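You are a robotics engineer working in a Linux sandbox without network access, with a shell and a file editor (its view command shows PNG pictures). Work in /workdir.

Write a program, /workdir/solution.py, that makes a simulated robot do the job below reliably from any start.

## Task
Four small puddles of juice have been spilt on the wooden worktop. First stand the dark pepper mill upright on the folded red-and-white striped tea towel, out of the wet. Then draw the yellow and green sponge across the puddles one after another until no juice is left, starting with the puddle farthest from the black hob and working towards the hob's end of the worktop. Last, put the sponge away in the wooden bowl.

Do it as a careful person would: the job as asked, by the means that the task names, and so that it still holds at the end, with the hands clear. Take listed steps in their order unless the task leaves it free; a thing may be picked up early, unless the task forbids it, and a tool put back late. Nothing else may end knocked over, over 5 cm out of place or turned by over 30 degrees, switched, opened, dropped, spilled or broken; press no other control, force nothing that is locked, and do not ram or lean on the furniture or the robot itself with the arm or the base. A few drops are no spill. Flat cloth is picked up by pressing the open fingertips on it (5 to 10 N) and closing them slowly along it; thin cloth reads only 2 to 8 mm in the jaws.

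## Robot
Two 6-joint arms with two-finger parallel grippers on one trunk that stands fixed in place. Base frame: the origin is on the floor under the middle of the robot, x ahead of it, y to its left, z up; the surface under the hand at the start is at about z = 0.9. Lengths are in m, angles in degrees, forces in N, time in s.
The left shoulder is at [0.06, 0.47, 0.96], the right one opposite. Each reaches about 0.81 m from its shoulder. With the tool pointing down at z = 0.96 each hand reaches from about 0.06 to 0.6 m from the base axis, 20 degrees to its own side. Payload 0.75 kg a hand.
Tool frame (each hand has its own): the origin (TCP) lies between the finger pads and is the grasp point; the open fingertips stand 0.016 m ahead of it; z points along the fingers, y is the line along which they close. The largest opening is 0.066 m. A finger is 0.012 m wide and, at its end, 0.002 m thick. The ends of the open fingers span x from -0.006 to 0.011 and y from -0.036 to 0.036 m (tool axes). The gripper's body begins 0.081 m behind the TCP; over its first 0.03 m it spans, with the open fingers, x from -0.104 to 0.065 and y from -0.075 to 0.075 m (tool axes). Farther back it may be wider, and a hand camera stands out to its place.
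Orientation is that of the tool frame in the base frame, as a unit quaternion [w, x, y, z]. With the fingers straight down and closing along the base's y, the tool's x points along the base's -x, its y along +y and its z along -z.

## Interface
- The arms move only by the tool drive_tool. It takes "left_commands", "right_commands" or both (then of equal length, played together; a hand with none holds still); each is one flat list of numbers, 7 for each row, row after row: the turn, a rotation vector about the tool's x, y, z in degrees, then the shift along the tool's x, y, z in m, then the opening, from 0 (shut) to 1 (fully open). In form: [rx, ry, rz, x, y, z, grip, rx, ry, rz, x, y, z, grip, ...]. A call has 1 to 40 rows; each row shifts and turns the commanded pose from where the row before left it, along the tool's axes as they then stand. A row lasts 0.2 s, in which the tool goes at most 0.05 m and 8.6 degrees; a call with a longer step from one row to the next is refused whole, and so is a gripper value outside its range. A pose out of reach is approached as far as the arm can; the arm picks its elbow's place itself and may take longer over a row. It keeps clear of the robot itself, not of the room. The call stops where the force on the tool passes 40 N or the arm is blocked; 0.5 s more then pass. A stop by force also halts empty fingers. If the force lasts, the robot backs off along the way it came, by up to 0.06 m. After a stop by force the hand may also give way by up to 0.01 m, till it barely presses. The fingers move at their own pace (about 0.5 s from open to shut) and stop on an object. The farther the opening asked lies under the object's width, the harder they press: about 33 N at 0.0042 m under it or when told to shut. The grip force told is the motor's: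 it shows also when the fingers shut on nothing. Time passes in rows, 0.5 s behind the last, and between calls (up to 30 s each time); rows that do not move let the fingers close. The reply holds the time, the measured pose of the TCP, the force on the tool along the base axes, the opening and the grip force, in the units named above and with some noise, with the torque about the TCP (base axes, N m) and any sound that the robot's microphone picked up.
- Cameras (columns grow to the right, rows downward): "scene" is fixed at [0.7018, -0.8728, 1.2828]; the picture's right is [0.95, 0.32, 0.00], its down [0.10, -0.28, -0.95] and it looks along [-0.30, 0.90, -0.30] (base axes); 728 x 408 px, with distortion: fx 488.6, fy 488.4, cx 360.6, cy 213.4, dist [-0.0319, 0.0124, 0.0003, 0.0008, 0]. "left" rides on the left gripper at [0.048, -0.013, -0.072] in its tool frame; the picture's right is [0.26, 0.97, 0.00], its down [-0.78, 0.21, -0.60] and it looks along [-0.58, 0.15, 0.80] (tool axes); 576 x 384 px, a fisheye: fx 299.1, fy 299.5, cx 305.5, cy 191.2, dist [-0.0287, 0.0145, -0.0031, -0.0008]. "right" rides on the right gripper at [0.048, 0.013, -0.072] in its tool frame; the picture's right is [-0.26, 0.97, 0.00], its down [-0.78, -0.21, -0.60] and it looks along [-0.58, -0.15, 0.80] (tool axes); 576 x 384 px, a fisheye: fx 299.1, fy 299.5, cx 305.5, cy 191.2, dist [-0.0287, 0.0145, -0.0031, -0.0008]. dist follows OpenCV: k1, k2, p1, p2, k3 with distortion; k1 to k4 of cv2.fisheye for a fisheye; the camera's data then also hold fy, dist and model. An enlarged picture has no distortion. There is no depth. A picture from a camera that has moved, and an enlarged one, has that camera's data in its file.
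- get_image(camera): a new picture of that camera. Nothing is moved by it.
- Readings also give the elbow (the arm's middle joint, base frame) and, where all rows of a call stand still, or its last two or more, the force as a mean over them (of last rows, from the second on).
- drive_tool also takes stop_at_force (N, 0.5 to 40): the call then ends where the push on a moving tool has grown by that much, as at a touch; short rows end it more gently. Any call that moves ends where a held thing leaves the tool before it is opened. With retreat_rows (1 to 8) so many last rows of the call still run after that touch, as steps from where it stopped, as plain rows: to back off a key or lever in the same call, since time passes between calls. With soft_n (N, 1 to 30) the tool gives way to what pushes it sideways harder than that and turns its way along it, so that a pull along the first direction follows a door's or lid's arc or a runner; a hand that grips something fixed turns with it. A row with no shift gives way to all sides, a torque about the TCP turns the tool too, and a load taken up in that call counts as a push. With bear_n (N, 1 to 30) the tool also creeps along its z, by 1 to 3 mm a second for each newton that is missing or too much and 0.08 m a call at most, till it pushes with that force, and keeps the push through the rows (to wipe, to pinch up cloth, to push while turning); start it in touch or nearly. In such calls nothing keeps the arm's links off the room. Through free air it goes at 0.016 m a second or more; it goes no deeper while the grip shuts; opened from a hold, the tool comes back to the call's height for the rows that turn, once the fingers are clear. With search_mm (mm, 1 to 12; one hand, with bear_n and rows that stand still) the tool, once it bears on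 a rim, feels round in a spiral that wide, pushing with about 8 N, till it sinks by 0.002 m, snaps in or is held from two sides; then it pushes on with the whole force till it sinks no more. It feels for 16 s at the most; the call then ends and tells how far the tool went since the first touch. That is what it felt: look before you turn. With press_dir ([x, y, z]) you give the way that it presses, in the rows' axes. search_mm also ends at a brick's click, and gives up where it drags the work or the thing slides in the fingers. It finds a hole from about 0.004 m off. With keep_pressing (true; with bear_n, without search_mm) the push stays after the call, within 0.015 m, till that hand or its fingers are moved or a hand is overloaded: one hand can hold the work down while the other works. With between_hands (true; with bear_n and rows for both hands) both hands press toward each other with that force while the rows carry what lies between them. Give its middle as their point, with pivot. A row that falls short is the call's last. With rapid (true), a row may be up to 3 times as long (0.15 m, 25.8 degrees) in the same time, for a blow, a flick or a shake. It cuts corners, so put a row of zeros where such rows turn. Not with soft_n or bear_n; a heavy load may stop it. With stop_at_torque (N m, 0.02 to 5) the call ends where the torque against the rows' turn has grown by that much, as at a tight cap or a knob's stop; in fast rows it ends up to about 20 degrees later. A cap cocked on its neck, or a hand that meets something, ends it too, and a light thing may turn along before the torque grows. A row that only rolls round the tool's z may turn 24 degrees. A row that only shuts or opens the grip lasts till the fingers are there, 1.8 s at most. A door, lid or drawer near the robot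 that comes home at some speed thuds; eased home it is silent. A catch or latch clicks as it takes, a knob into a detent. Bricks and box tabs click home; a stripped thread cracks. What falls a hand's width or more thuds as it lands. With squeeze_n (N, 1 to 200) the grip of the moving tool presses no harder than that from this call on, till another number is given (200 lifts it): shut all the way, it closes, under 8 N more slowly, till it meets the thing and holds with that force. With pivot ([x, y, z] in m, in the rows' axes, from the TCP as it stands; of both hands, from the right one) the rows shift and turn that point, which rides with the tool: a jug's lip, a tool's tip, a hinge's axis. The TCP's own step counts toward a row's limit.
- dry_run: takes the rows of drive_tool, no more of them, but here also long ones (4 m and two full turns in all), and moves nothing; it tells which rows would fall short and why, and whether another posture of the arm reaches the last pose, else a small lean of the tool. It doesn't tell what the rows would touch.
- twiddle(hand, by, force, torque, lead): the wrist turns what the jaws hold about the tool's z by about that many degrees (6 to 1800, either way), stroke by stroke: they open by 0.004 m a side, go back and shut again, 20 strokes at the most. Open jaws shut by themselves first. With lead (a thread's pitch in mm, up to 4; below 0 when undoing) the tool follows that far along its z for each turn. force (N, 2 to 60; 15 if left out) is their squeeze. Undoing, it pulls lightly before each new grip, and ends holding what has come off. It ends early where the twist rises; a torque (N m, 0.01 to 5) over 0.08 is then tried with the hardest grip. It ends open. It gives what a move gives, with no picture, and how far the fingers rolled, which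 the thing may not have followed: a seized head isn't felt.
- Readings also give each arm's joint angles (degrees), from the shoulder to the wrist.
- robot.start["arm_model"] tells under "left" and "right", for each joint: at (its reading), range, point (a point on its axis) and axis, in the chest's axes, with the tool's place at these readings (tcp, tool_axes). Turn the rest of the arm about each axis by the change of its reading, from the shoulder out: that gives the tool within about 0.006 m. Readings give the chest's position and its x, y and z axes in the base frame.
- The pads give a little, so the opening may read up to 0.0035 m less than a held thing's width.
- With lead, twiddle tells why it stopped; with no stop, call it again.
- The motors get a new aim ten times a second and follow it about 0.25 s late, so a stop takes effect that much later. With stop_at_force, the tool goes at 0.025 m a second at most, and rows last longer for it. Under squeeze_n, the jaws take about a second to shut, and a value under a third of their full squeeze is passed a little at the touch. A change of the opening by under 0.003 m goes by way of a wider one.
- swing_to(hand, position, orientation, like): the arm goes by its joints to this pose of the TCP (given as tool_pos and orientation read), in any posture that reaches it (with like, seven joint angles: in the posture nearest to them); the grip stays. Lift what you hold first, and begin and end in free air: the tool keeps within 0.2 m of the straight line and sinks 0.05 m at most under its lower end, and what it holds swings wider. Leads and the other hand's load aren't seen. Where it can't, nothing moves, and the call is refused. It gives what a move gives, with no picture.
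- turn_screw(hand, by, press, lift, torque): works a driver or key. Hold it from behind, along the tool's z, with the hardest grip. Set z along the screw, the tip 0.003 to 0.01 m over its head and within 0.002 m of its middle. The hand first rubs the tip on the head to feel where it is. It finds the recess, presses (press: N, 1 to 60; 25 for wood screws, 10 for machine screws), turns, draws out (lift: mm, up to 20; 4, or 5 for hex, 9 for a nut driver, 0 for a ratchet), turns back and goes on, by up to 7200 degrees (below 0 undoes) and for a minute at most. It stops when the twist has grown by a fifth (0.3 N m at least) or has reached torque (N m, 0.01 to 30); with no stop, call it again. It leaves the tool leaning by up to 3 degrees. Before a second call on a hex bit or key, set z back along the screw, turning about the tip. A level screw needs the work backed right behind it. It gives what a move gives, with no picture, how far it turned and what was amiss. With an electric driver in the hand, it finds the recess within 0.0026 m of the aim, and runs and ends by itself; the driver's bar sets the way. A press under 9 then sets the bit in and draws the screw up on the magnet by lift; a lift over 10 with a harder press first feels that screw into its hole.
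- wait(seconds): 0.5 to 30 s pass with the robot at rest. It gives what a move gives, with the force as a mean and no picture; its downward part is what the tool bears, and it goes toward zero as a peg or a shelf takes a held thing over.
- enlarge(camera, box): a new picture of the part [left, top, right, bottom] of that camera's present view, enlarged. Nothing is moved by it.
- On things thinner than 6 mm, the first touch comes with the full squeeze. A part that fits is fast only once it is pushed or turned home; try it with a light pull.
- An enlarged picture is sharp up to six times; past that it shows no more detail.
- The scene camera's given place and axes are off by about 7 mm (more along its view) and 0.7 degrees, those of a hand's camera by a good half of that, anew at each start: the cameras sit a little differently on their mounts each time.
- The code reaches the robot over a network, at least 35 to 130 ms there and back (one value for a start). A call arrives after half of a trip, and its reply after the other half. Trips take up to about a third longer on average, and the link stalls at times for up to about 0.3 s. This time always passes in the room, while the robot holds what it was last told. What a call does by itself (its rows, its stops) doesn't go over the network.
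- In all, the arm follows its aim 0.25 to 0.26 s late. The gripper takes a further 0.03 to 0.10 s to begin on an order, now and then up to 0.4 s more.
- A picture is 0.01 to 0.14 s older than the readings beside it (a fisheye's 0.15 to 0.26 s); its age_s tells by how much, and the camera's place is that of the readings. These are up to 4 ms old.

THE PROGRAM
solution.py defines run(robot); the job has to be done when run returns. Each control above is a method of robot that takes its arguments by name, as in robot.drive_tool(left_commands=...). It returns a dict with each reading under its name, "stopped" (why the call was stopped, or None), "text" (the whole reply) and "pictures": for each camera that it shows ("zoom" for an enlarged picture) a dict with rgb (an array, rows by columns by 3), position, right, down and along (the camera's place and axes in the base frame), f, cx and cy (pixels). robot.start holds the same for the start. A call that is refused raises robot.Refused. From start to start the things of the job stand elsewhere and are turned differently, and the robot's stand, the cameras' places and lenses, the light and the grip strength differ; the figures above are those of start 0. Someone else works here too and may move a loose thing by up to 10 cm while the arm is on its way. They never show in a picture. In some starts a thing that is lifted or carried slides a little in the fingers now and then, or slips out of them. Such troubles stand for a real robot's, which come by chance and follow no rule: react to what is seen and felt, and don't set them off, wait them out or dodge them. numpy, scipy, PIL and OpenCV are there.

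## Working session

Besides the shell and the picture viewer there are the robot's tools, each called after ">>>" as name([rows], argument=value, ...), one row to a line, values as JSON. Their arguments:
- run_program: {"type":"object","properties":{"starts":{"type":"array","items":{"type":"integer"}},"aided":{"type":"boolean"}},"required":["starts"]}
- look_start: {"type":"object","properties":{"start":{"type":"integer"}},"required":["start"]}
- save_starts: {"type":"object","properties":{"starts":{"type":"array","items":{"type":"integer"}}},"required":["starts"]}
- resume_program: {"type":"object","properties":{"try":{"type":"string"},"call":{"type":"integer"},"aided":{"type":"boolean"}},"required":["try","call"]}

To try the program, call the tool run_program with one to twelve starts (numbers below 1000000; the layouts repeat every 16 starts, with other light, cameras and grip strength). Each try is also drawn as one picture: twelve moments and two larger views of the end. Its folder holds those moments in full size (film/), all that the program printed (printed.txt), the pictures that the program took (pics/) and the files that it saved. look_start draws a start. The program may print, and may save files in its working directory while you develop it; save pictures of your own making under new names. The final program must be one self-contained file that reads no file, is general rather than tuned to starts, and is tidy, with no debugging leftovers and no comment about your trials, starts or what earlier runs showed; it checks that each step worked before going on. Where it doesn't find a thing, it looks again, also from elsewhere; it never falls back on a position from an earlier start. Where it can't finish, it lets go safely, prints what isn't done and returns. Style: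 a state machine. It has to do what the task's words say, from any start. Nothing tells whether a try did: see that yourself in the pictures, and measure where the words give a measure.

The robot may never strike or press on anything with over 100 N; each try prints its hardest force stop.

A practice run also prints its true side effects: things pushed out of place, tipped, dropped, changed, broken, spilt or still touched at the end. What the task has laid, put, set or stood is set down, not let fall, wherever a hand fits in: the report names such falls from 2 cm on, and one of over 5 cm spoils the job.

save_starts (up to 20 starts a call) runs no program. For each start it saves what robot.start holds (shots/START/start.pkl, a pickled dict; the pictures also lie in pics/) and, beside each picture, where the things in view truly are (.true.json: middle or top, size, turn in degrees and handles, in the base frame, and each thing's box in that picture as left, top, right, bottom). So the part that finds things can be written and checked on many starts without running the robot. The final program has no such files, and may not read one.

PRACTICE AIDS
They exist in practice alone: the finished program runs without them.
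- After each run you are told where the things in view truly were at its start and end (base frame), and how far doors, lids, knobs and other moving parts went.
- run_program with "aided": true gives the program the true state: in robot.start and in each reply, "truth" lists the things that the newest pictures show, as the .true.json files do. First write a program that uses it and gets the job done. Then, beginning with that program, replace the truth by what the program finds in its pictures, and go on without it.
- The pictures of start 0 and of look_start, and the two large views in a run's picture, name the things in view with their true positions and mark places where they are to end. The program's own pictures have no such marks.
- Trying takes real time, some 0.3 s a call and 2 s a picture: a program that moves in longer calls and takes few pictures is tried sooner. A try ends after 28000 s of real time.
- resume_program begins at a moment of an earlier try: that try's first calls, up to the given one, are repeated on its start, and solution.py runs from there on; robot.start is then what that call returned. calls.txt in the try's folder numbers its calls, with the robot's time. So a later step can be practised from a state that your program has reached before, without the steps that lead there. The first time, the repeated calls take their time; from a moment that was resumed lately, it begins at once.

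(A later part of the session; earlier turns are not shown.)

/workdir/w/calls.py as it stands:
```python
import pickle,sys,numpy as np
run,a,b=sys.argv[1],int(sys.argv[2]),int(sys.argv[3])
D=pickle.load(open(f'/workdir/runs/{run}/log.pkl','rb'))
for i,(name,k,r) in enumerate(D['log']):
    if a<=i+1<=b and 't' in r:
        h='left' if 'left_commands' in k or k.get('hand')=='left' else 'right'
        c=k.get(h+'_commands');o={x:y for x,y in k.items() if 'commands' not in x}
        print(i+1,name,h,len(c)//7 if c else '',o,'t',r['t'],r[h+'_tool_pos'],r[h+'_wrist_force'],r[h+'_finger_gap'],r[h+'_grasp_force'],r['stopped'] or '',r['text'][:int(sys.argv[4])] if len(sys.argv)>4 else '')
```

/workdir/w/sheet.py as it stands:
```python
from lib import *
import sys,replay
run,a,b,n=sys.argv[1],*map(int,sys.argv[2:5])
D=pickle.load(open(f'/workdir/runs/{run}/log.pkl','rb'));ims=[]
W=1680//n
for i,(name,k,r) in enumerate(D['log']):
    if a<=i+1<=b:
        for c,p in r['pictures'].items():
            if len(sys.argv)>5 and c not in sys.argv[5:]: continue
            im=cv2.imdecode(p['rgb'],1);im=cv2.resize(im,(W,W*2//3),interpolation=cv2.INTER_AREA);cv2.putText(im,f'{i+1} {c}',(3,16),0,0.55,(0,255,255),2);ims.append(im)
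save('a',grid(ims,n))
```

```bash
cd /workdir/w && cat ../runs/010_start13/notes.txt | cut -c1-260
```

```text
[2] == choose
[2] == survey
[27] find pepper mill 11 (array([0.6308, 0.2691, 0.9   ]), 0, 0.75)
[27] find tea towel 11 (array([0.3814, 0.367 , 0.9   ]), 40, 0.62)
[27] find sponge 11 (array([0.6127, 0.0322, 0.9   ]), 68, 0.85)
[27] find bowl 11 (array([ 0.6251, -0.2257,  0.9   ]), 0, 0.83)
[27] puddles [(np.float64(0.96), [0.469, -0.009], 1900), (np.float64(0.97), [0.467, 0.08], 1648), (np.float64(0.93), [0.468, 0.17], 1632), (np.float64(0.96), [0.466, -0.1], 1552)]
[27] black [([1.26, -0.76], 497), ([0.68, -0.48], 78)]
[27] == choose
[27] == approach_mill
[30] find pepper mill 1 (array([0.6273, 0.2708, 0.9   ]), 0, 0.61)
[30] == grip_mill
[32] find pepper mill 1 (array([0.6284, 0.2703, 0.9   ]), 0, 0.71)
[35] at [-0.1551 -2.0334 -0.8693]
[36] took 0.0561 33.0
[37] ({'centre': [0.633, 0.272, 0.937], 'yaw': -39.0, 'tilt': 0, 'foot_top_z': [0.9, 0.974]}, array([0.6295, 0.269 , 0.9622]), 0.0561, 33.0)
[37] == carry_mill
[39] ({'centre': [0.634, 0.27, 0.982], 'yaw': -39.0, 'tilt': 0, 'foot_top_z': [0.945, 1.019]}, array([0.6303, 0.2681, 1.0074]), 0.0561, 33.3)
[41] ({'centre': [0.383, 0.367, 0.981], 'yaw': -38.0, 'tilt': 0, 'foot_top_z': [0.944, 1.018]}, array([0.3801, 0.3664, 1.0061]), 0.0561, 32.0)
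[44] find tea towel 2 (array([0.3812, 0.3669, 0.9   ]), 42, 0.65)
[44] == place_mill
[45] down -0.018 0.0001
[46] down -0.015 0.0
[47] down -0.012 -0.0001
[48] down -0.009 -0.0006
[49] down -0.006 -0.0002
[50] down -0.003 0.0008
[51] down -0.0 0.0
[52] down 0.003 0.0017
[53] down 0.006 0.0045
[54] ({'centre': [0.386, 0.367, 0.954], 'yaw': -37.0, 'tilt': 0, 'foot_top_z': [0.917, 0.991]}, array([0.3832, 0.3663, 0.9785]), 0.0561, 32.9)
[57] == check_mill
[60] find tea towel 3 (array([0.3809, 0.3684, 0.9   ]), 39, 0.38)
[60] find pepper mill 3 (array([0.3829, 0.3668, 0.917 ]), 0, 0.63)
[60] == choose
[60] == approach_sponge
[60] plan 1.0923 right [0.6059 0.028  0.9445] 32.2634 64.0 (array([0.575, 0.029, 0.944]), 20.141847450302095)
[63] find sponge 1 (array([0.6121, 0.0316, 0.9   ]), 68, 0.97)
[63] == shove_sponge
[65] find sponge 1 (array([0.6108, 0.0306, 0.9   ]), 68, 0.94)
[73] find sponge 1 (array([0.5859, 0.0336, 0.9   ]), 56, 0.95)
[73] == approach_sponge
[73] plan 0.4583 right [0.5735 0.0155 0.928 ] 55.6327 54.0 None
[75] find sponge 1 (array([0.5868, 0.0327, 0.9   ]), 56, 0.98)
[75] == grip_sponge
[77] find sponge 1 (array([0.5859, 0.031 , 0.9   ]), 56, 0.94)
[79] at [ 0.2548 -0.0015  0.0299]
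[80] STOPPED stopped in row 1 (right hand): the held thing left the tool; the commanded pose is now the measured one
[82] took 0.0456 5.5
[84] ({'centre': [0.589, 0.034, 0.937], 'corners': [[0.639, 0.053, 0.924], [0.589, 0.088, 0.95], [0.54, 0.014, 0.926], [0.588, -0.019, 0.926]], 'top_z': 0.954}, array([0.5701, 0.009 , 0.951 ]), 0.0456, 5.4)
[84] == choose
[84] == wipe
[84] stroke 0.5291 (np.float64(0.02051543781040799), 0.055, 0.055) 57.9827 0.5858 0.5859
[88] pressed [-5.0617  4.0005 -2.7146] ({'centre': [0.515, 0.153, 0.916], 'corners': [[0.564, 0.175, 0.929], [0.512, 0.207, 0.904], [0.468, 0.13, 0.904], [0.514, 0.101, 0.916]], 'top_z': 0.933}, array([0.4985, 0.1273, 0.9275]), 0.0458, 5.2)
[91] == check_puddle
[94] left 168
[94] == wipe
[94] stroke 0.4558 (np.float64(0.019830731101945675), 0.055, 0.055) 59.0756 0.5818 0.5818
[98] pressed [-5.1722  4.999  -3.828 ] ({'centre': [0.501, 0.159, 0.916], 'corners': [[0.549, 0.182, 0.93], [0.497, 0.214, 0.905], [0.455, 0.135, 0.903], [0.501, 0.108, 0.916]], 'top_z': 0.933}, array([0.4848, 0.1332, 0.9264]), 0.0456, 5.3)
[101] == check_puddle
[103] left 77
[103] == regrip_sponge
[107] == approach_sponge
[107] plan 0.4299 right [0.5735 0.0128 0.928 ] 55.7006 54.0 None
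[110] find sponge 1 (array([0.5861, 0.0306, 0.9   ]), 54, 0.98)
[110] == grip_sponge
[112] find sponge 1 (array([0.5849, 0.0292, 0.9   ]), 54, 0.91)
[116] at [-1.6072  1.7465  4.2129]
[117] took 0.0433 5.2
[118] == recover
[123] find sponge 2 (array([0.5878, 0.024 , 0.9   ]), 44, 0.88)
[123] == choose
[123] == approach_sponge
[123] plan 0.5545 right [0.577  0.0136 0.928 ] 43.931 54.0 None
[125] find sponge 1 (array([0.5867, 0.0235, 0.9   ]), 44, 0.96)
[125] == grip_sponge
[127] find sponge 1 (array([0.5855, 0.0222, 0.9   ]), 44, 0.9)
[130] at [0.4324 0.4379 5.3317]
[131] took 0.0441 4.5
[132] STOPPED stopped in row 4 (right hand): the held thing left the tool; the commanded pose is now the measured one
[134] == recover
[139] find sponge 2 (array([0.5826, 0.0258, 0.9   ]), 50, 0.88)
[139] == choose
[139] == approach_sponge
[139] plan 0.5002 right [0.5729 0.0144 0.928 ] 49.5198 54.0 None
[141] find sponge 1 (array([0.5818, 0.0251, 0.9   ]), 50, 0.94)
[141] == grip_sponge
[143] find sponge 1 (array([0.581 , 0.0236, 0.9   ]), 50, 0.91)
[145] at [0.1026 0.9468 5.2161]
[146] took 0.0442 4.4
[147] STOPPED stopped in row 4 (right hand): the held thing left the tool; the commanded pose is now the measured one
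[149] == recover
[154] find sponge 2 (array([0.5777, 0.0274, 0.9   ]), 53, 0.88)
[154] == choose
[154] == approach_sponge
[154] plan 0.4871 right [0.5645 0.0098 0.928 ] 53.1049 54.0 None
[156] find sponge 1 (array([0.5775, 0.0265, 0.9   ]), 53, 0.97)
[156] == grip_sponge
[158] find sponge 1 (array([0.5762, 0.0248, 0.9   ]), 53, 0.91)
[160] at [ 1.1145  0.7684 -2.1124]
[161] STOPPED stopped in row 1 (right hand): the held thing left the tool; the commanded pose is now the measured one
[163] took 0.0445 6.2
[165] ({'centre': [0.578, 0.027, 0.941], 'corners': [[0.629, 0.045, 0.954], [0.58, 0.081, 0.928], [0.53, 0.008, 0.929], [0.574, -0.025, 0.929]], 'top_z': 0.957}, array([0.5601, 0.0035, 0.9518]), 0.0445, 6.1)
[165] == choose
[165] == wipe
[165] stroke 0.4673 (np.float64(0.019310323364426934), 0.055, 0.055) 58.8047 0.5815 0.5815
[167] STOPPED stopped in row 4 (right hand): the held thing left the tool; the commanded pose is now the measured one
[171] pressed [-4.6134  4.4293 -1.9723] ({'centre': [0.499, 0.157, 0.916], 'corners': [[0.548, 0.18, 0.929], [0.496, 0.211, 0.904], [0.454, 0.132, 0.903], [0.499, 0.106, 0.916]], 'top_z': 0.933}, array([0.4846, 0.1323, 0.9249]), 0.0447, 6.1)
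[174] == check_puddle
[177] left 28
[177] == wipe
[177] stroke 0.4834 (np.float64(0.02220848479230135), 0.055, 0.04) 58.9032 0.5801 0.5789
[181] pressed [-6.2083  6.3417 -3.3909] ({'centre': [0.483, 0.166, 0.916], 'corners': [[0.532, 0.19, 0.929], [0.479, 0.221, 0.904], [0.438, 0.141, 0.903], [0.483, 0.115, 0.915]], 'top_z': 0.933}, array([0.4684, 0.1415, 0.9235]), 0.0445, 6.0)
[184] == check_puddle
[186] left 90
[186] == regrip_sponge
[190] == approach_sponge
[190] plan 0.5271 right [0.5629 0.0073 0.928 ] 52.7733 54.0 None
[193] find sponge 1 (array([0.5792, 0.0257, 0.9   ]), 50, 0.95)
[193] == grip_sponge
[195] find sponge 1 (array([0.5779, 0.0242, 0.9   ]), 50, 0.91)
[197] at [2.9852 1.9416 4.1921]
[198] took 0.0449 4.8
[200] ({'centre': [0.583, 0.026, 0.93], 'corners': [[0.635, 0.046, 0.925], [0.58, 0.081, 0.934], [0.532, 0.006, 0.935], [0.586, -0.027, 0.927]], 'top_z': 0.96}, array([0.5609, 0.0044, 0.9534]), 0.0444, 2.1)
[200] == choose
[200] == wipe
[200] stroke 0.5189 (np.float64(0.019489580913497003), 0.055, 0.055) 58.6031 0.5839 0.584
[201] == recover
[206] find sponge 2 (array([0.4037, 0.2076, 0.9   ]), 70, 0.86)
[206] == choose
[206] == approach_sponge
[206] plan 0.9343 right [0.4001 0.2004 0.9445] 63.1001 64.0 (array([0.399, 0.201, 0.944]), 56.54894428415335)
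[208] find sponge 1 (array([0.4023, 0.207 , 0.9   ]), 69, 0.93)
[208] == shove_sponge
[210] find sponge 1 (array([0.4015, 0.2047, 0.9   ]), 70, 0.73)
[218] find sponge 1 (array([0.4043, 0.211 , 0.9   ]), 63, 0.92)
[218] == approach_sponge
[218] plan 0.9639 right [0.4007 0.2038 0.9445] 63.1743 64.0 (array([0.401, 0.204, 0.944]), 63.088081561488664)
[220] find sponge 1 (array([0.405 , 0.2106, 0.9   ]), 64, 0.95)
[220] == shove_sponge
[222] find sponge 1 (array([0.4042, 0.2084, 0.9   ]), 65, 0.69)
[230] find sponge 1 (array([0.4058, 0.2143, 0.9   ]), 62, 0.95)
[230] == approach_sponge
[230] plan 1.0254 right [0.4021 0.2071 0.9445] 63.1896 64.0 (array([0.402, 0.207, 0.944]), 63.57383841829379)
[232] find sponge 1 (array([0.4059, 0.2142, 0.9   ]), 62, 0.94)
[232] == shove_sponge
[234] find sponge 1 (array([0.405 , 0.2118, 0.9   ]), 64, 0.7)
[242] find sponge 1 (array([0.4072, 0.2174, 0.9   ]), 61, 0.94)
[242] == approach_sponge
[242] plan 1.0857 right [0.4036 0.2103 0.9445] 63.1997 64.0 (array([0.404, 0.21 , 0.944]), 64.10160406525138)
[244] find sponge 1 (array([0.4072, 0.2174, 0.9   ]), 61, 0.94)
[244] == shove_sponge
[246] find sponge 1 (array([0.4062, 0.2152, 0.9   ]), 63, 0.67)
[254] find sponge 1 (array([0.4081, 0.2195, 0.9   ]), 60, 0.94)
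[254] == approach_sponge
[254] plan 1.1285 right [0.3991 0.2017 0.9445] 63.2104 64.0 (array([0.4  , 0.201, 0.944]), 64.63667508669765)
[256] find sponge 1 (array([0.4082, 0.2195, 0.9   ]), 60, 0.93)
[256] == shove_sponge
[258] find sponge 1 (array([0.407 , 0.2171, 0.9   ]), 60, 0.76)
[266] find sponge 1 (array([0.4101, 0.2221, 0.9   ]), 61, 0.94)
[266] == approach_sponge
[266] plan 1.1794 right [0.4011 0.2042 0.9445] 63.1616 64.0 (array([0.401, 0.204, 0.944]), 64.00411533264959)
[268] find sponge 1 (array([0.4098, 0.2222, 0.9   ]), 61, 0.93)
[268] == shove_sponge
[270] find sponge 1 (array([0.4087, 0.2204, 0.9   ]), 62, 0.74)
[278] find sponge 1 (array([0.4114, 0.2239, 0.9   ]), 62, 0.93)
[278] == approach_sponge
[278] plan 1.216 right [0.4024 0.206  0.9445] 63.1353 64.0 (array([0.403, 0.206, 0.944]), 63.87993136595493)
[280] find sponge 1 (array([0.4115, 0.2238, 0.9   ]), 61, 0.91)
[280] == shove_sponge
[282] find sponge 1 (array([0.41  , 0.2218, 0.9   ]), 62, 0.72)
[288] STOPPED stopped in row 1 (right hand): the force on the tool passed its limit at 40 N (the readings are from after the stop); the commanded pose is now the measured one
[292] find sponge 1 (array([0.4159, 0.2273, 0.9   ]), 62, 0.93)
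[292] == give_up
[293] cpu 146.5424
```

```bash
cd /workdir/w && python3 sheet.py 010_start13 76 206 5; python3 calls.py 010_start13 104 118 | cut -c1-200;  python3 calls.py 010_start13 124 133 | cut -c1-200
```

```text
104 drive_tool right 16 {} t 205.0 [0.5734, 0.0113, 0.9541] [-22.6, -15.1, -0.8] 0.0455 5.1  
105 drive_tool right 5 {} t 206.6 [0.5774, 0.016, 0.9331] [-17.1, -13.7, 3.1] 0.0454 5.0  
106 drive_tool right 1 {} t 207.6 [0.5777, 0.0161, 0.9303] [-20.0, -16.4, 0.8] 0.0657 0.0  
107 drive_tool right 8 {} t 209.7 [0.5415, -0.0374, 0.9747] [18.7, 13.7, -2.8] 0.0657 0.1  
108 drive_tool left 10 {} t 213.0 [0.2579, 0.5173, 1.1714] [-6.0, -1.9, -12.7] 0.0658 0.0  
109 drive_tool right 6 {} t 216.0 [0.5289, -0.0491, 1.0373] [-20.2, -17.4, -9.4] 0.0657 0.0  
111 drive_tool right 8 {} t 219.2 [0.5487, -0.0208, 0.9788] [5.1, 2.1, 5.7] 0.0657 0.0  
113 drive_tool right 5 {} t 221.8 [0.5683, 0.0081, 0.9594] [-20.3, -16.6, -1.7] 0.0657 0.1  
114 drive_tool right 2 {} t 222.8 [0.568, 0.0094, 0.9596] [21.2, 18.4, -1.3] 0.0657 0.0  
115 drive_tool right 2 {} t 223.7 [0.5679, 0.0054, 0.9616] [22.4, 19.0, -2.3] 0.0657 0.1  
116 drive_tool right 6 {} t 225.5 [0.5729, 0.0159, 0.9368] [-18.4, -13.7, 4.5] 0.0654 0.4  
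117 drive_tool right 1 {} t 226.7 [0.5734, 0.0169, 0.9378] [-17.7, -14.5, 4.2] 0.0433 5.2  
118 drive_tool right 4 {} t 228.6 [0.5708, 0.0099, 0.9576] [14.5, 13.1, -0.1] 0.047 1.3  
124 drive_tool right 11 {} t 241.6 [0.5207, -0.0357, 1.0367] [-17.6, -16.2, -5.4] 0.0662 0.1  
126 drive_tool right 8 {} t 245.1 [0.5434, -0.0136, 0.9788] [3.2, 3.6, 7.0] 0.0662 0.1  
128 drive_tool right 5 {} t 248.2 [0.567, 0.0101, 0.9604] [-17.8, -18.7, -1.7] 0.0662 0.0  
129 drive_tool right 2 {} t 249.1 [0.5674, 0.0105, 0.9612] [15.6, 16.0, -0.5] 0.0662 0.0  
130 drive_tool right 6 {} t 250.9 [0.5753, 0.0168, 0.9385] [-16.0, -16.8, 4.1] 0.0663 0.3  
131 drive_tool right 1 {} t 251.8 [0.5753, 0.0182, 0.9402] [-15.6, -13.6, 5.0] 0.0441 4.5  
132 drive_tool right 4 {} t 253.0 [0.5728, 0.0149, 0.9533] [-18.4, -15.3, 1.0] 0.0475 1.0 stopped in row 4 (right hand): the held thing left the tool; the commanded pose is now the measured one 
133 swing_to right  {'hand': 'right', 'position': [0.5739364881549638, 0.015965924821627175, 0.9773676200896974], 'orientation': [0.4522798793784656, -0.326693561081018, 0.8094748751945201, 0.18293346
```

View /workdir/w/a.png

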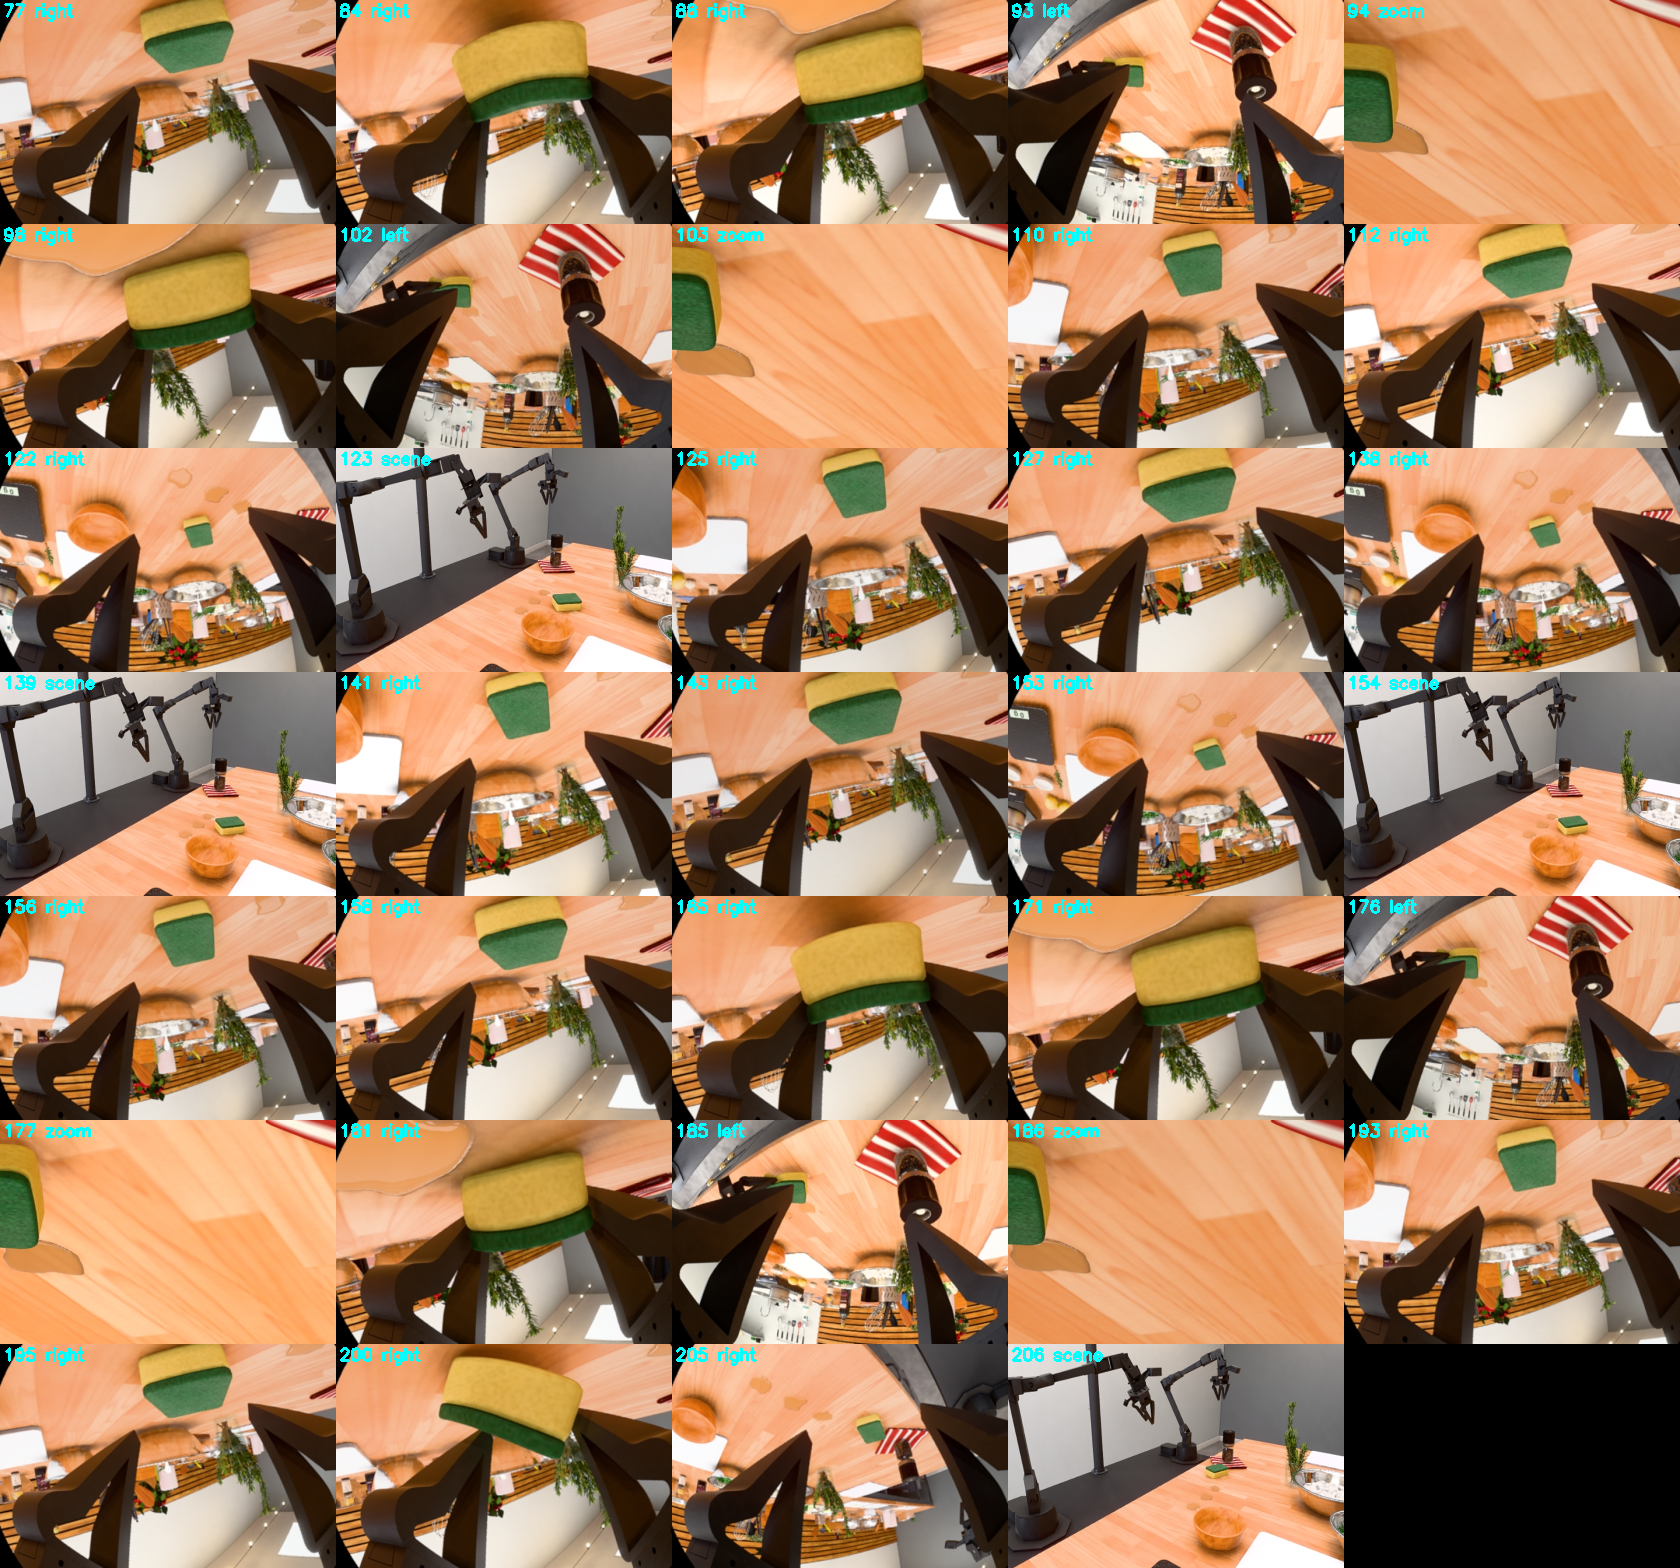

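```bash
cd /workdir; wc -l src/* w/*.py w/build.sh; cat w/build.sh; cat src/00_head* src/10_geometry* src/20_view* src/30_worktop*
```

```text
    19 src/00_head.py
   130 src/10_geometry.py
   111 src/20_view.py
   127 src/30_worktop.py
   320 src/40_arm.py
   224 src/50_find.py
   142 src/55_plan.py
   381 src/60_job.py
     8 w/calls.py
    29 w/common.py
    37 w/dev_tail.py
    30 w/fr.py
    32 w/fr2.py
    58 w/job.py
    57 w/job1.py
    29 w/job2.py
    35 w/job_survey.py
    33 w/kin.py
    50 w/lib.py
    87 w/reg.py
    43 w/replay.py
    11 w/sheet.py
    15 w/t.py
    25 w/t_find.py
    15 w/tips.py
    15 w/tips2.py
     7 w/build.sh
  2070 total
#!/bin/bash
# build.sh JOBFILE : development build;  build.sh final : the clean program
cd /workdir
if [ "$1" = final ]; then cat src/[0-9]*.py | grep -v '^ *dbg(' > solution.py
elif [ -z "$1" ]; then cat src/[0-9]*.py w/dev_tail.py > solution.py
else cat src/[0-5]*.py "$1" w/dev_tail.py > solution.py; fi
python3 -m py_compile solution.py
"""Stand the pepper mill on the tea towel, wipe up the juice and put the sponge in the bowl."""
from collections import Counter
from functools import cached_property
from itertools import combinations, product
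from typing import Callable, NamedTuple

import cv2
import numpy as np
from scipy.ndimage import binary_fill_holes
from scipy.optimize import least_squares
from scipy.spatial import KDTree
from scipy.spatial.transform import Rotation

UP = np.array([0.0, 0.0, 1.0])
TOP = 0.9                                       # height of the worktop
WORK_CENTRE, WORK_REACH = (0.5, 0.0), (0.35, 0.66)  # the part of it that the arms can get at

ROW_TIME, OPENING = 0.2, 0.066

# ---------------------------------------------------------------- geometry

def unit(v):
    return v / np.linalg.norm(v, axis=-1, keepdims=True)


def level(angle):
    """The level unit vector with that heading (degrees)."""
    return np.array([np.cos(np.radians(angle)), np.sin(np.radians(angle)), 0.0])


def heading_of(v):
    return float(np.degrees(np.arctan2(v[1], v[0])))


def wrapped(angle, period=360.0):
    return (angle + period / 2) % period - period / 2


def span(a, b):
    """The level distance between two points."""
    return float(np.hypot(a[0] - b[0], a[1] - b[1]))


def at_height(point, z):
    return np.array([point[0], point[1], z], float)


def turn(vector):
    return Rotation.from_rotvec(vector).as_matrix()


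def turn_of(matrix):
    return Rotation.from_matrix(matrix).as_rotvec()


class Pose(NamedTuple):
    p: np.ndarray
    R: np.ndarray

    @staticmethod
    def aimed(point, heading, tilt):
        """A tool pose: jaws level, fingers leaning by tilt from straight down toward heading."""
        axes = Rotation.from_euler("ZY", [heading, 180 - tilt], degrees=True).as_matrix()
        return Pose(np.array(point, float), axes)

    @property
    def heading(self):
        return heading_of(np.cross(self.R[:, 1], UP))

    @property
    def tilt(self):
        return float(np.degrees(np.arctan2(self.R[:, 2] @ level(self.heading), -self.R[2, 2])))

    def drawn_back(self, back, up):
        return self.shifted(up * UP - back * level(self.heading))

    def __matmul__(self, other):
        return Pose(self.p + self.R @ other.p, self.R @ other.R)

    def inverse(self):
        return Pose(-self.R.T @ self.p, self.R.T)

    def place(self, points):
        return np.asarray(points, float) @ self.R.T + self.p

    def local(self, points):
        return (points - self.p) @ self.R

    def shifted(self, shift):
        return Pose(self.p + shift, self.R)

    def toward(self, other, share):
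        return Pose(self.p + share * (other.p - self.p),
                    self.R @ turn(share * turn_of(self.R.T @ other.R)))

    def apart(self, other):
        """Distance (m) and angle (degrees) to another pose."""
        angle = np.degrees(np.linalg.norm(turn_of(self.R.T @ other.R)))
        return float(np.linalg.norm(other.p - self.p)), float(angle)


class Chain:
    """An arm with a turning base, shoulder, elbow and a three-joint wrist."""

    def __init__(self, model, chest):
        points = np.array(model["point"], float)
        self.shoulder = points[1] + chest
        self.upper = np.linalg.norm(points[3] - points[1])
        self.fore = np.linalg.norm(points[5] - points[3])
        self.hand = np.linalg.norm(model["tcp"] - points[5])

    def wrist(self, pose):
        return pose.p - self.hand * pose.R[:, 2]

    def stretch(self, pose):
        return float(np.linalg.norm(self.wrist(pose) - self.shoulder))

    def posture(self, pose):
        """Angles (rad), axes and pivots of the six joints that give this tool pose."""
        wrist = self.wrist(pose)
        line = wrist - self.shoulder
        a, b = self.upper, self.fore
        c = np.clip(np.linalg.norm(line), 0.02, a + b - 1e-6)
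        yaw = np.arctan2(line[1], line[0])
        out = level(np.degrees(yaw))
        across = np.cross(UP, out)
        rise = np.arctan2(line[2], line @ out) + np.arccos((a * a + c * c - b * b) / (2 * a * c))
        elbow = self.shoulder + a * (np.cos(rise) * out + np.sin(rise) * UP)
        forearm, fingers = unit(wrist - elbow), pose.R[:, 2]
        hinge = unit(np.cross(forearm, fingers))

        def about(axis, u, v):
            return np.arctan2(np.cross(u, v) @ axis, u @ v)

        angles = np.array([yaw, np.pi / 2 - rise, np.arccos((c * c - a * a - b * b) / (2 * a * b)),
                           about(forearm, across, hinge), about(hinge, forearm, fingers),
                           about(fingers, hinge, pose.R[:, 1])])
        axes = np.array([UP, across, across, forearm, hinge, fingers])
        return angles, axes, np.array([self.shoulder, self.shoulder, elbow, wrist, wrist, wrist])

    def bent(self, pose, change, posture=None):
        """The tool pose after the joints have turned by change (rad)."""
        _, axes, pivots = posture or self.posture(pose)
        p, R = pose
        for step, pivot in zip(turn(axes * change[:, None])[::-1], pivots[::-1]):
            p, R = pivot + step @ (p - pivot), step @ R
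        return Pose(p, R)


# ---------------------------------------------------------------- pictures

class View:
    """A picture with its lens and the camera's pose, as given and as corrected."""

    def __init__(self, picture):
        self.rgb = np.ascontiguousarray(picture["rgb"])
        u, _, v = np.linalg.svd(np.array([picture[k] for k in ("right", "down", "along")], float).T)
        self.given = self.pose = Pose(np.array(picture["position"], float), u @ v)
        self.focal = np.array([picture["f"], picture.get("fy", picture["f"])])
        self.centre = np.array([picture["cx"], picture["cy"]])
        self.fisheye = picture.get("model") == "fisheye"
        self.dist = np.array(picture.get("dist", [0.0] * 5), float)
        self.blind = np.zeros(self.rgb.shape[:2], bool)
        smooth = cv2.GaussianBlur(self.rgb.astype(np.float32), (0, 0), 0.8) + 1.0
        self.red, self.green, self.blue = cv2.split(smooth)

    def lens(self, points):
        """Pixels of points given in the camera's frame; far outside for those it cannot see."""
        x, y, z = np.moveaxis(points, -1, 0)
        k = self.dist
        if self.fisheye:
            radius = np.hypot(x, y) + 1e-9
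            angle = np.arctan2(radius, z)
            t = angle * angle
            scale = angle * (1 + t * (k[0] + t * (k[1] + t * (k[2] + t * k[3])))) / radius
            x, y, seen = x * scale, y * scale, angle < 1.3
        else:
            depth = np.maximum(z, 1e-3)
            x, y = x / depth, y / depth
            seen = (z > 1e-3) & (x * x + y * y < 2)
            t = np.minimum(x * x + y * y, 2)
            scale = 1 + t * (k[0] + t * (k[1] + t * k[4]))
            x, y = (x * scale + 2 * k[2] * x * y + k[3] * (t + 2 * x * x),
                    y * scale + 2 * k[3] * x * y + k[2] * (t + 2 * y * y))
        return np.where(seen[..., None], np.stack([x, y], -1) * self.focal + self.centre, -1e3)

    def pixels(self, points):
        return self.lens(self.pose.local(points))

    def sample(self, image, points, outside=0.0):
        """Values of an image of this picture's size at the pixels of points (rows x columns x 3)."""
        where = self.pixels(points).astype(np.float32)
        parts = [cv2.remap(image.astype(np.float32), where[i:i + 30000], None, cv2.INTER_LINEAR,
                           borderMode=cv2.BORDER_CONSTANT, borderValue=outside)
                 for i in range(0, len(where), 30000)]
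        return np.concatenate(parts)

    def sees(self, points):
        return self.sample(~self.blind, points) > 0.99

    def hide(self, points, radii):
        """Disregard what lies behind these balls."""
        mask = self.blind.astype(np.uint8)
        sizes = radii / np.linalg.norm(points - self.pose.p, axis=1) * self.focal[0]
        for (u, v), size in zip(self.pixels(points).tolist(), sizes):
            cv2.circle(mask, (round(u), round(v)), int(min(size, 400)), 1, -1)
        self.blind = mask > 0

    def box(self, point, radius):
        """The part of the picture that shows this much around a point."""
        rows, columns = self.blind.shape
        half = radius / np.linalg.norm(point - self.pose.p) * self.focal[0] * np.array([1, rows / columns])
        half = np.minimum(half, [columns / 2, rows / 2])
        middle = np.clip(self.pixels(point), half, [columns, rows] - half)
        return np.r_[middle - half, middle + half].astype(int).tolist()

    def wood(self):
        r, g, b = self.red, self.green, self.blue
        return (r > 130) & (g > 0.5 * r) & (g < 0.97 * r) & (b < g - 4) & (b > 0.25 * r) & ~self.blind

    @cached_property
    def tones(self):
        """Log of red, green and blue over those of the wood, which takes out light and colour cast."""
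        wood = self.wood()
        if wood.sum() < 500:
            wood = ~self.blind
        return [np.log(channel / np.median(channel[wood])) for channel in (self.red, self.green, self.blue)]


def blur(image, sigma):
    return cv2.GaussianBlur(image.astype(np.float32), (0, 0), sigma)


def disc(radius):
    return cv2.getStructuringElement(cv2.MORPH_ELLIPSE, (2 * radius + 1, 2 * radius + 1))


def grown(mask, radius):
    return cv2.dilate(mask.astype(np.uint8), disc(radius)) > 0


def shrunk(mask, radius):
    return cv2.erode(mask.astype(np.uint8), disc(radius)) > 0


def blobs(mask, least):
    """The connected parts of a mask with at least so many pixels, the largest first."""
    count, labels, stats, _ = cv2.connectedComponentsWithStats(mask.astype(np.uint8))
    order = sorted(range(1, count), key=lambda i: -stats[i, cv2.CC_STAT_AREA])
    return [labels == i for i in order if stats[i, cv2.CC_STAT_AREA] >= least]


def plane(centre, reach, step, z):
    """A square grid of points on a level plane."""
    half_x, half_y = np.broadcast_to(reach, 2)
    x, y = np.meshgrid(centre[0] + np.arange(-half_x, half_x + step / 2, step),
                       centre[1] + np.arange(-half_y, half_y + step / 2, step), indexing="ij")
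    return np.stack([x, y, np.full_like(x, z)], -1)


# ---------------------------------------------------------------- the worktop's grain as a map

class Worktop:
    """A top-down mosaic of the wood grain. A picture that is laid on it gives its camera's true pose."""

    STEP = 0.0015
    PATCH = 16

    def __init__(self):
        self.points = plane(WORK_CENTRE, WORK_REACH, self.STEP, TOP)
        self.total = np.zeros(self.points.shape[:2], np.float32)
        self.count = np.zeros_like(self.total)

    def grain(self, view):
        """The picture's grain as seen from above, evened out in contrast, and where it holds."""
        distance = np.linalg.norm(self.points - view.pose.p, axis=-1)
        sharp = distance ** 2 / max(view.pose.p[2] - TOP, 1e-3) / view.focal[0] < 0.006
        layers = np.dstack([np.log(view.green + view.blue), shrunk(view.wood(), 3)])
        shade, wood = cv2.split(view.sample(layers, self.points))
        valid = ((wood > 0.99) & sharp).astype(np.float32)

        def mean(image, sigma):
            return blur(image * valid, sigma) / (blur(valid, sigma) + 1e-6)

        detail = (mean(shade, 0.8) - mean(shade, 5)) * valid
        return np.tanh(detail / (1.5 * np.sqrt(mean(detail ** 2, 8)) + 0.0045)), valid

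    def matches(self, first, second, search):
        """Places of patches of the first grain, their places in the second, and each match's weight."""
        (a, valid_a), (b, valid_b) = first, second
        half, side = self.PATCH, 2 * self.PATCH + 1
        shared = cv2.blur(valid_a * valid_b, (side, side))
        energy = cv2.boxFilter(b * b, -1, (side, side), normalize=False)
        edge, found = half + search, []
        for i, j in np.argwhere(shared[edge:-edge:half, edge:-edge:half] > 0.7) * half + edge:
            patch = a[i - half:i + half + 1, j - half:j + half + 1]
            own = (patch * patch).sum() + 1e-6
            score = cv2.matchTemplate(b[i - edge:i + edge + 1, j - edge:j + edge + 1], patch, cv2.TM_CCORR)
            near = energy[i - search:i + search + 1, j - search:j + search + 1]
            score /= np.sqrt(own * np.maximum(0.3 * own, near))
            u, v = np.unravel_index(score.argmax(), score.shape)
            if score[u, v] < 0.55 or min(u, v) == 0 or max(u, v) == 2 * search:
                continue
            q = score[u - 1:u + 2, v - 1:v + 2]
            skew = (q[0, 2] + q[2, 0] - q[0, 0] - q[2, 2]) / 4
            curve = np.array([[2 * q[1, 1] - q[0, 1] - q[2, 1], skew], [skew, 2 * q[1, 1] - q[1, 0] - q[1, 2]]])
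            if np.linalg.eigvalsh(curve)[0] < 0.003:
                continue
            fine = np.linalg.solve(curve, [(q[2, 1] - q[0, 1]) / 2, (q[1, 2] - q[1, 0]) / 2])
            if np.abs(fine).max() < 1.5:
                shift = np.append(fine + [u - search, v - search], 0) * self.STEP
                weight = np.linalg.cholesky(curve / (1.05 - q[1, 1])).T / self.STEP
                found.append((self.points[i, j], self.points[i, j] + shift, weight))
        return found

    @staticmethod
    def adjust(poses, priors, pairs, slack):
        """Move the cameras till matched rays meet on the worktop. Returns the poses and each one's support.

        priors holds (pose, spread in m, spread in rad) for each camera, and pairs holds
        (camera, other camera, ray, other ray, weight) with the rays in the cameras' frames.
        """
        count = len(poses)
        if not pairs:
            return poses, np.zeros(count, int)
        one, two, ray_one, ray_two, weight = (np.array(column) for column in zip(*pairs))
        p, R = np.array([pose.p for pose in poses]), np.array([pose.R for pose in poses])
        prior_p, prior_R = (np.array([prior[0][k] for prior in priors]) for k in (0, 1))
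        firmness = np.repeat([prior[1:] for prior in priors], 3).astype(float) ** -2
        slots = np.hstack([one[:, None] * 6 + np.arange(6), two[:, None] * 6 + np.arange(6)])

        def landing(index, rays):
            ray = np.einsum("nij,nj->ni", R[index], rays)
            ray *= ((TOP - p[index, 2]) / ray[:, 2])[:, None]
            slide = np.eye(3)[:2] - (ray[:, :2] / ray[:, 2:])[:, :, None] * UP
            swing = np.cross(np.eye(3), ray[:, None]).transpose(0, 2, 1)
            return (p[index] + ray)[:, :2], np.concatenate([slide, slide @ swing], 2)

        for widening in np.maximum(1, np.linspace(4, -1.5, 15)):
            (a, slope_a), (b, slope_b) = landing(one, ray_one), landing(two, ray_two)
            miss = np.einsum("nij,nj->ni", weight, a - b)
            size = np.linalg.norm(miss, axis=1)
            trust = (1 + (size / (slack * widening)) ** 2) ** -2 / slack ** 2
            slope = weight @ np.concatenate([slope_a, -slope_b], 2)
            normal = np.diag(firmness)
            pull = firmness * np.hstack([p - prior_p, turn_of(R @ prior_R.transpose(0, 2, 1))]).ravel()
            np.add.at(normal, (slots[:, :, None], slots[:, None]), np.einsum("n,nki,nkj->nij", trust, slope, slope))
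            np.add.at(pull, slots, np.einsum("n,nki,nk->ni", trust, slope, miss))
            step = -np.linalg.solve(normal, pull).reshape(count, 6)
            p, R = p + step[:, :3], turn(step[:, 3:]) @ R
        good = size < 0.6
        support = np.bincount(np.r_[one[good], two[good]], minlength=count)
        return [Pose(*pose) for pose in zip(p, R)], support

    def join(self, views):
        """Make the poses of overlapping views agree with one another. Returns each view's support."""
        priors = [(view.given, 0.008, 0.06 if view.fisheye else 0.012) for view in views]
        for search, slack in ((30, 3.0), (14, 1.2), (5, 0.5)):
            grains = [self.grain(view) for view in views]
            pairs = [(i, j, views[i].pose.local(a), views[j].pose.local(b), weight)
                     for i, j in combinations(range(len(views)), 2)
                     for a, b, weight in self.matches(grains[i], grains[j], search)]
            poses, support = self.adjust([view.pose for view in views], priors, pairs, slack)
            for view, pose in zip(views, poses):
                view.pose = pose
        return support

    def add(self, view):
        grain, valid = self.grain(view)
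        self.total += grain
        self.count += valid

    def locate(self, view):
        """Correct a view's roughly known pose against the mosaic. Returns whether that worked."""
        mosaic = self.total / np.maximum(self.count, 1), (self.count > 0).astype(np.float32)
        above, guess = Pose(UP * (TOP + 1), np.eye(3)), view.pose
        priors = [(guess, 0.003, 0.012), (above, 1e-7, 1e-7)]
        for search, slack in ((10, 1.0), (4, 0.4)):
            pairs = [(0, 1, view.pose.local(a), above.local(b), weight)
                     for a, b, weight in self.matches(self.grain(view), mosaic, search)]
            (view.pose, _), support = self.adjust([view.pose, above], priors, pairs, slack)
        found = support[0] >= max(12, 0.6 * len(pairs))
        if not found:
            view.pose = guess
        return found
```

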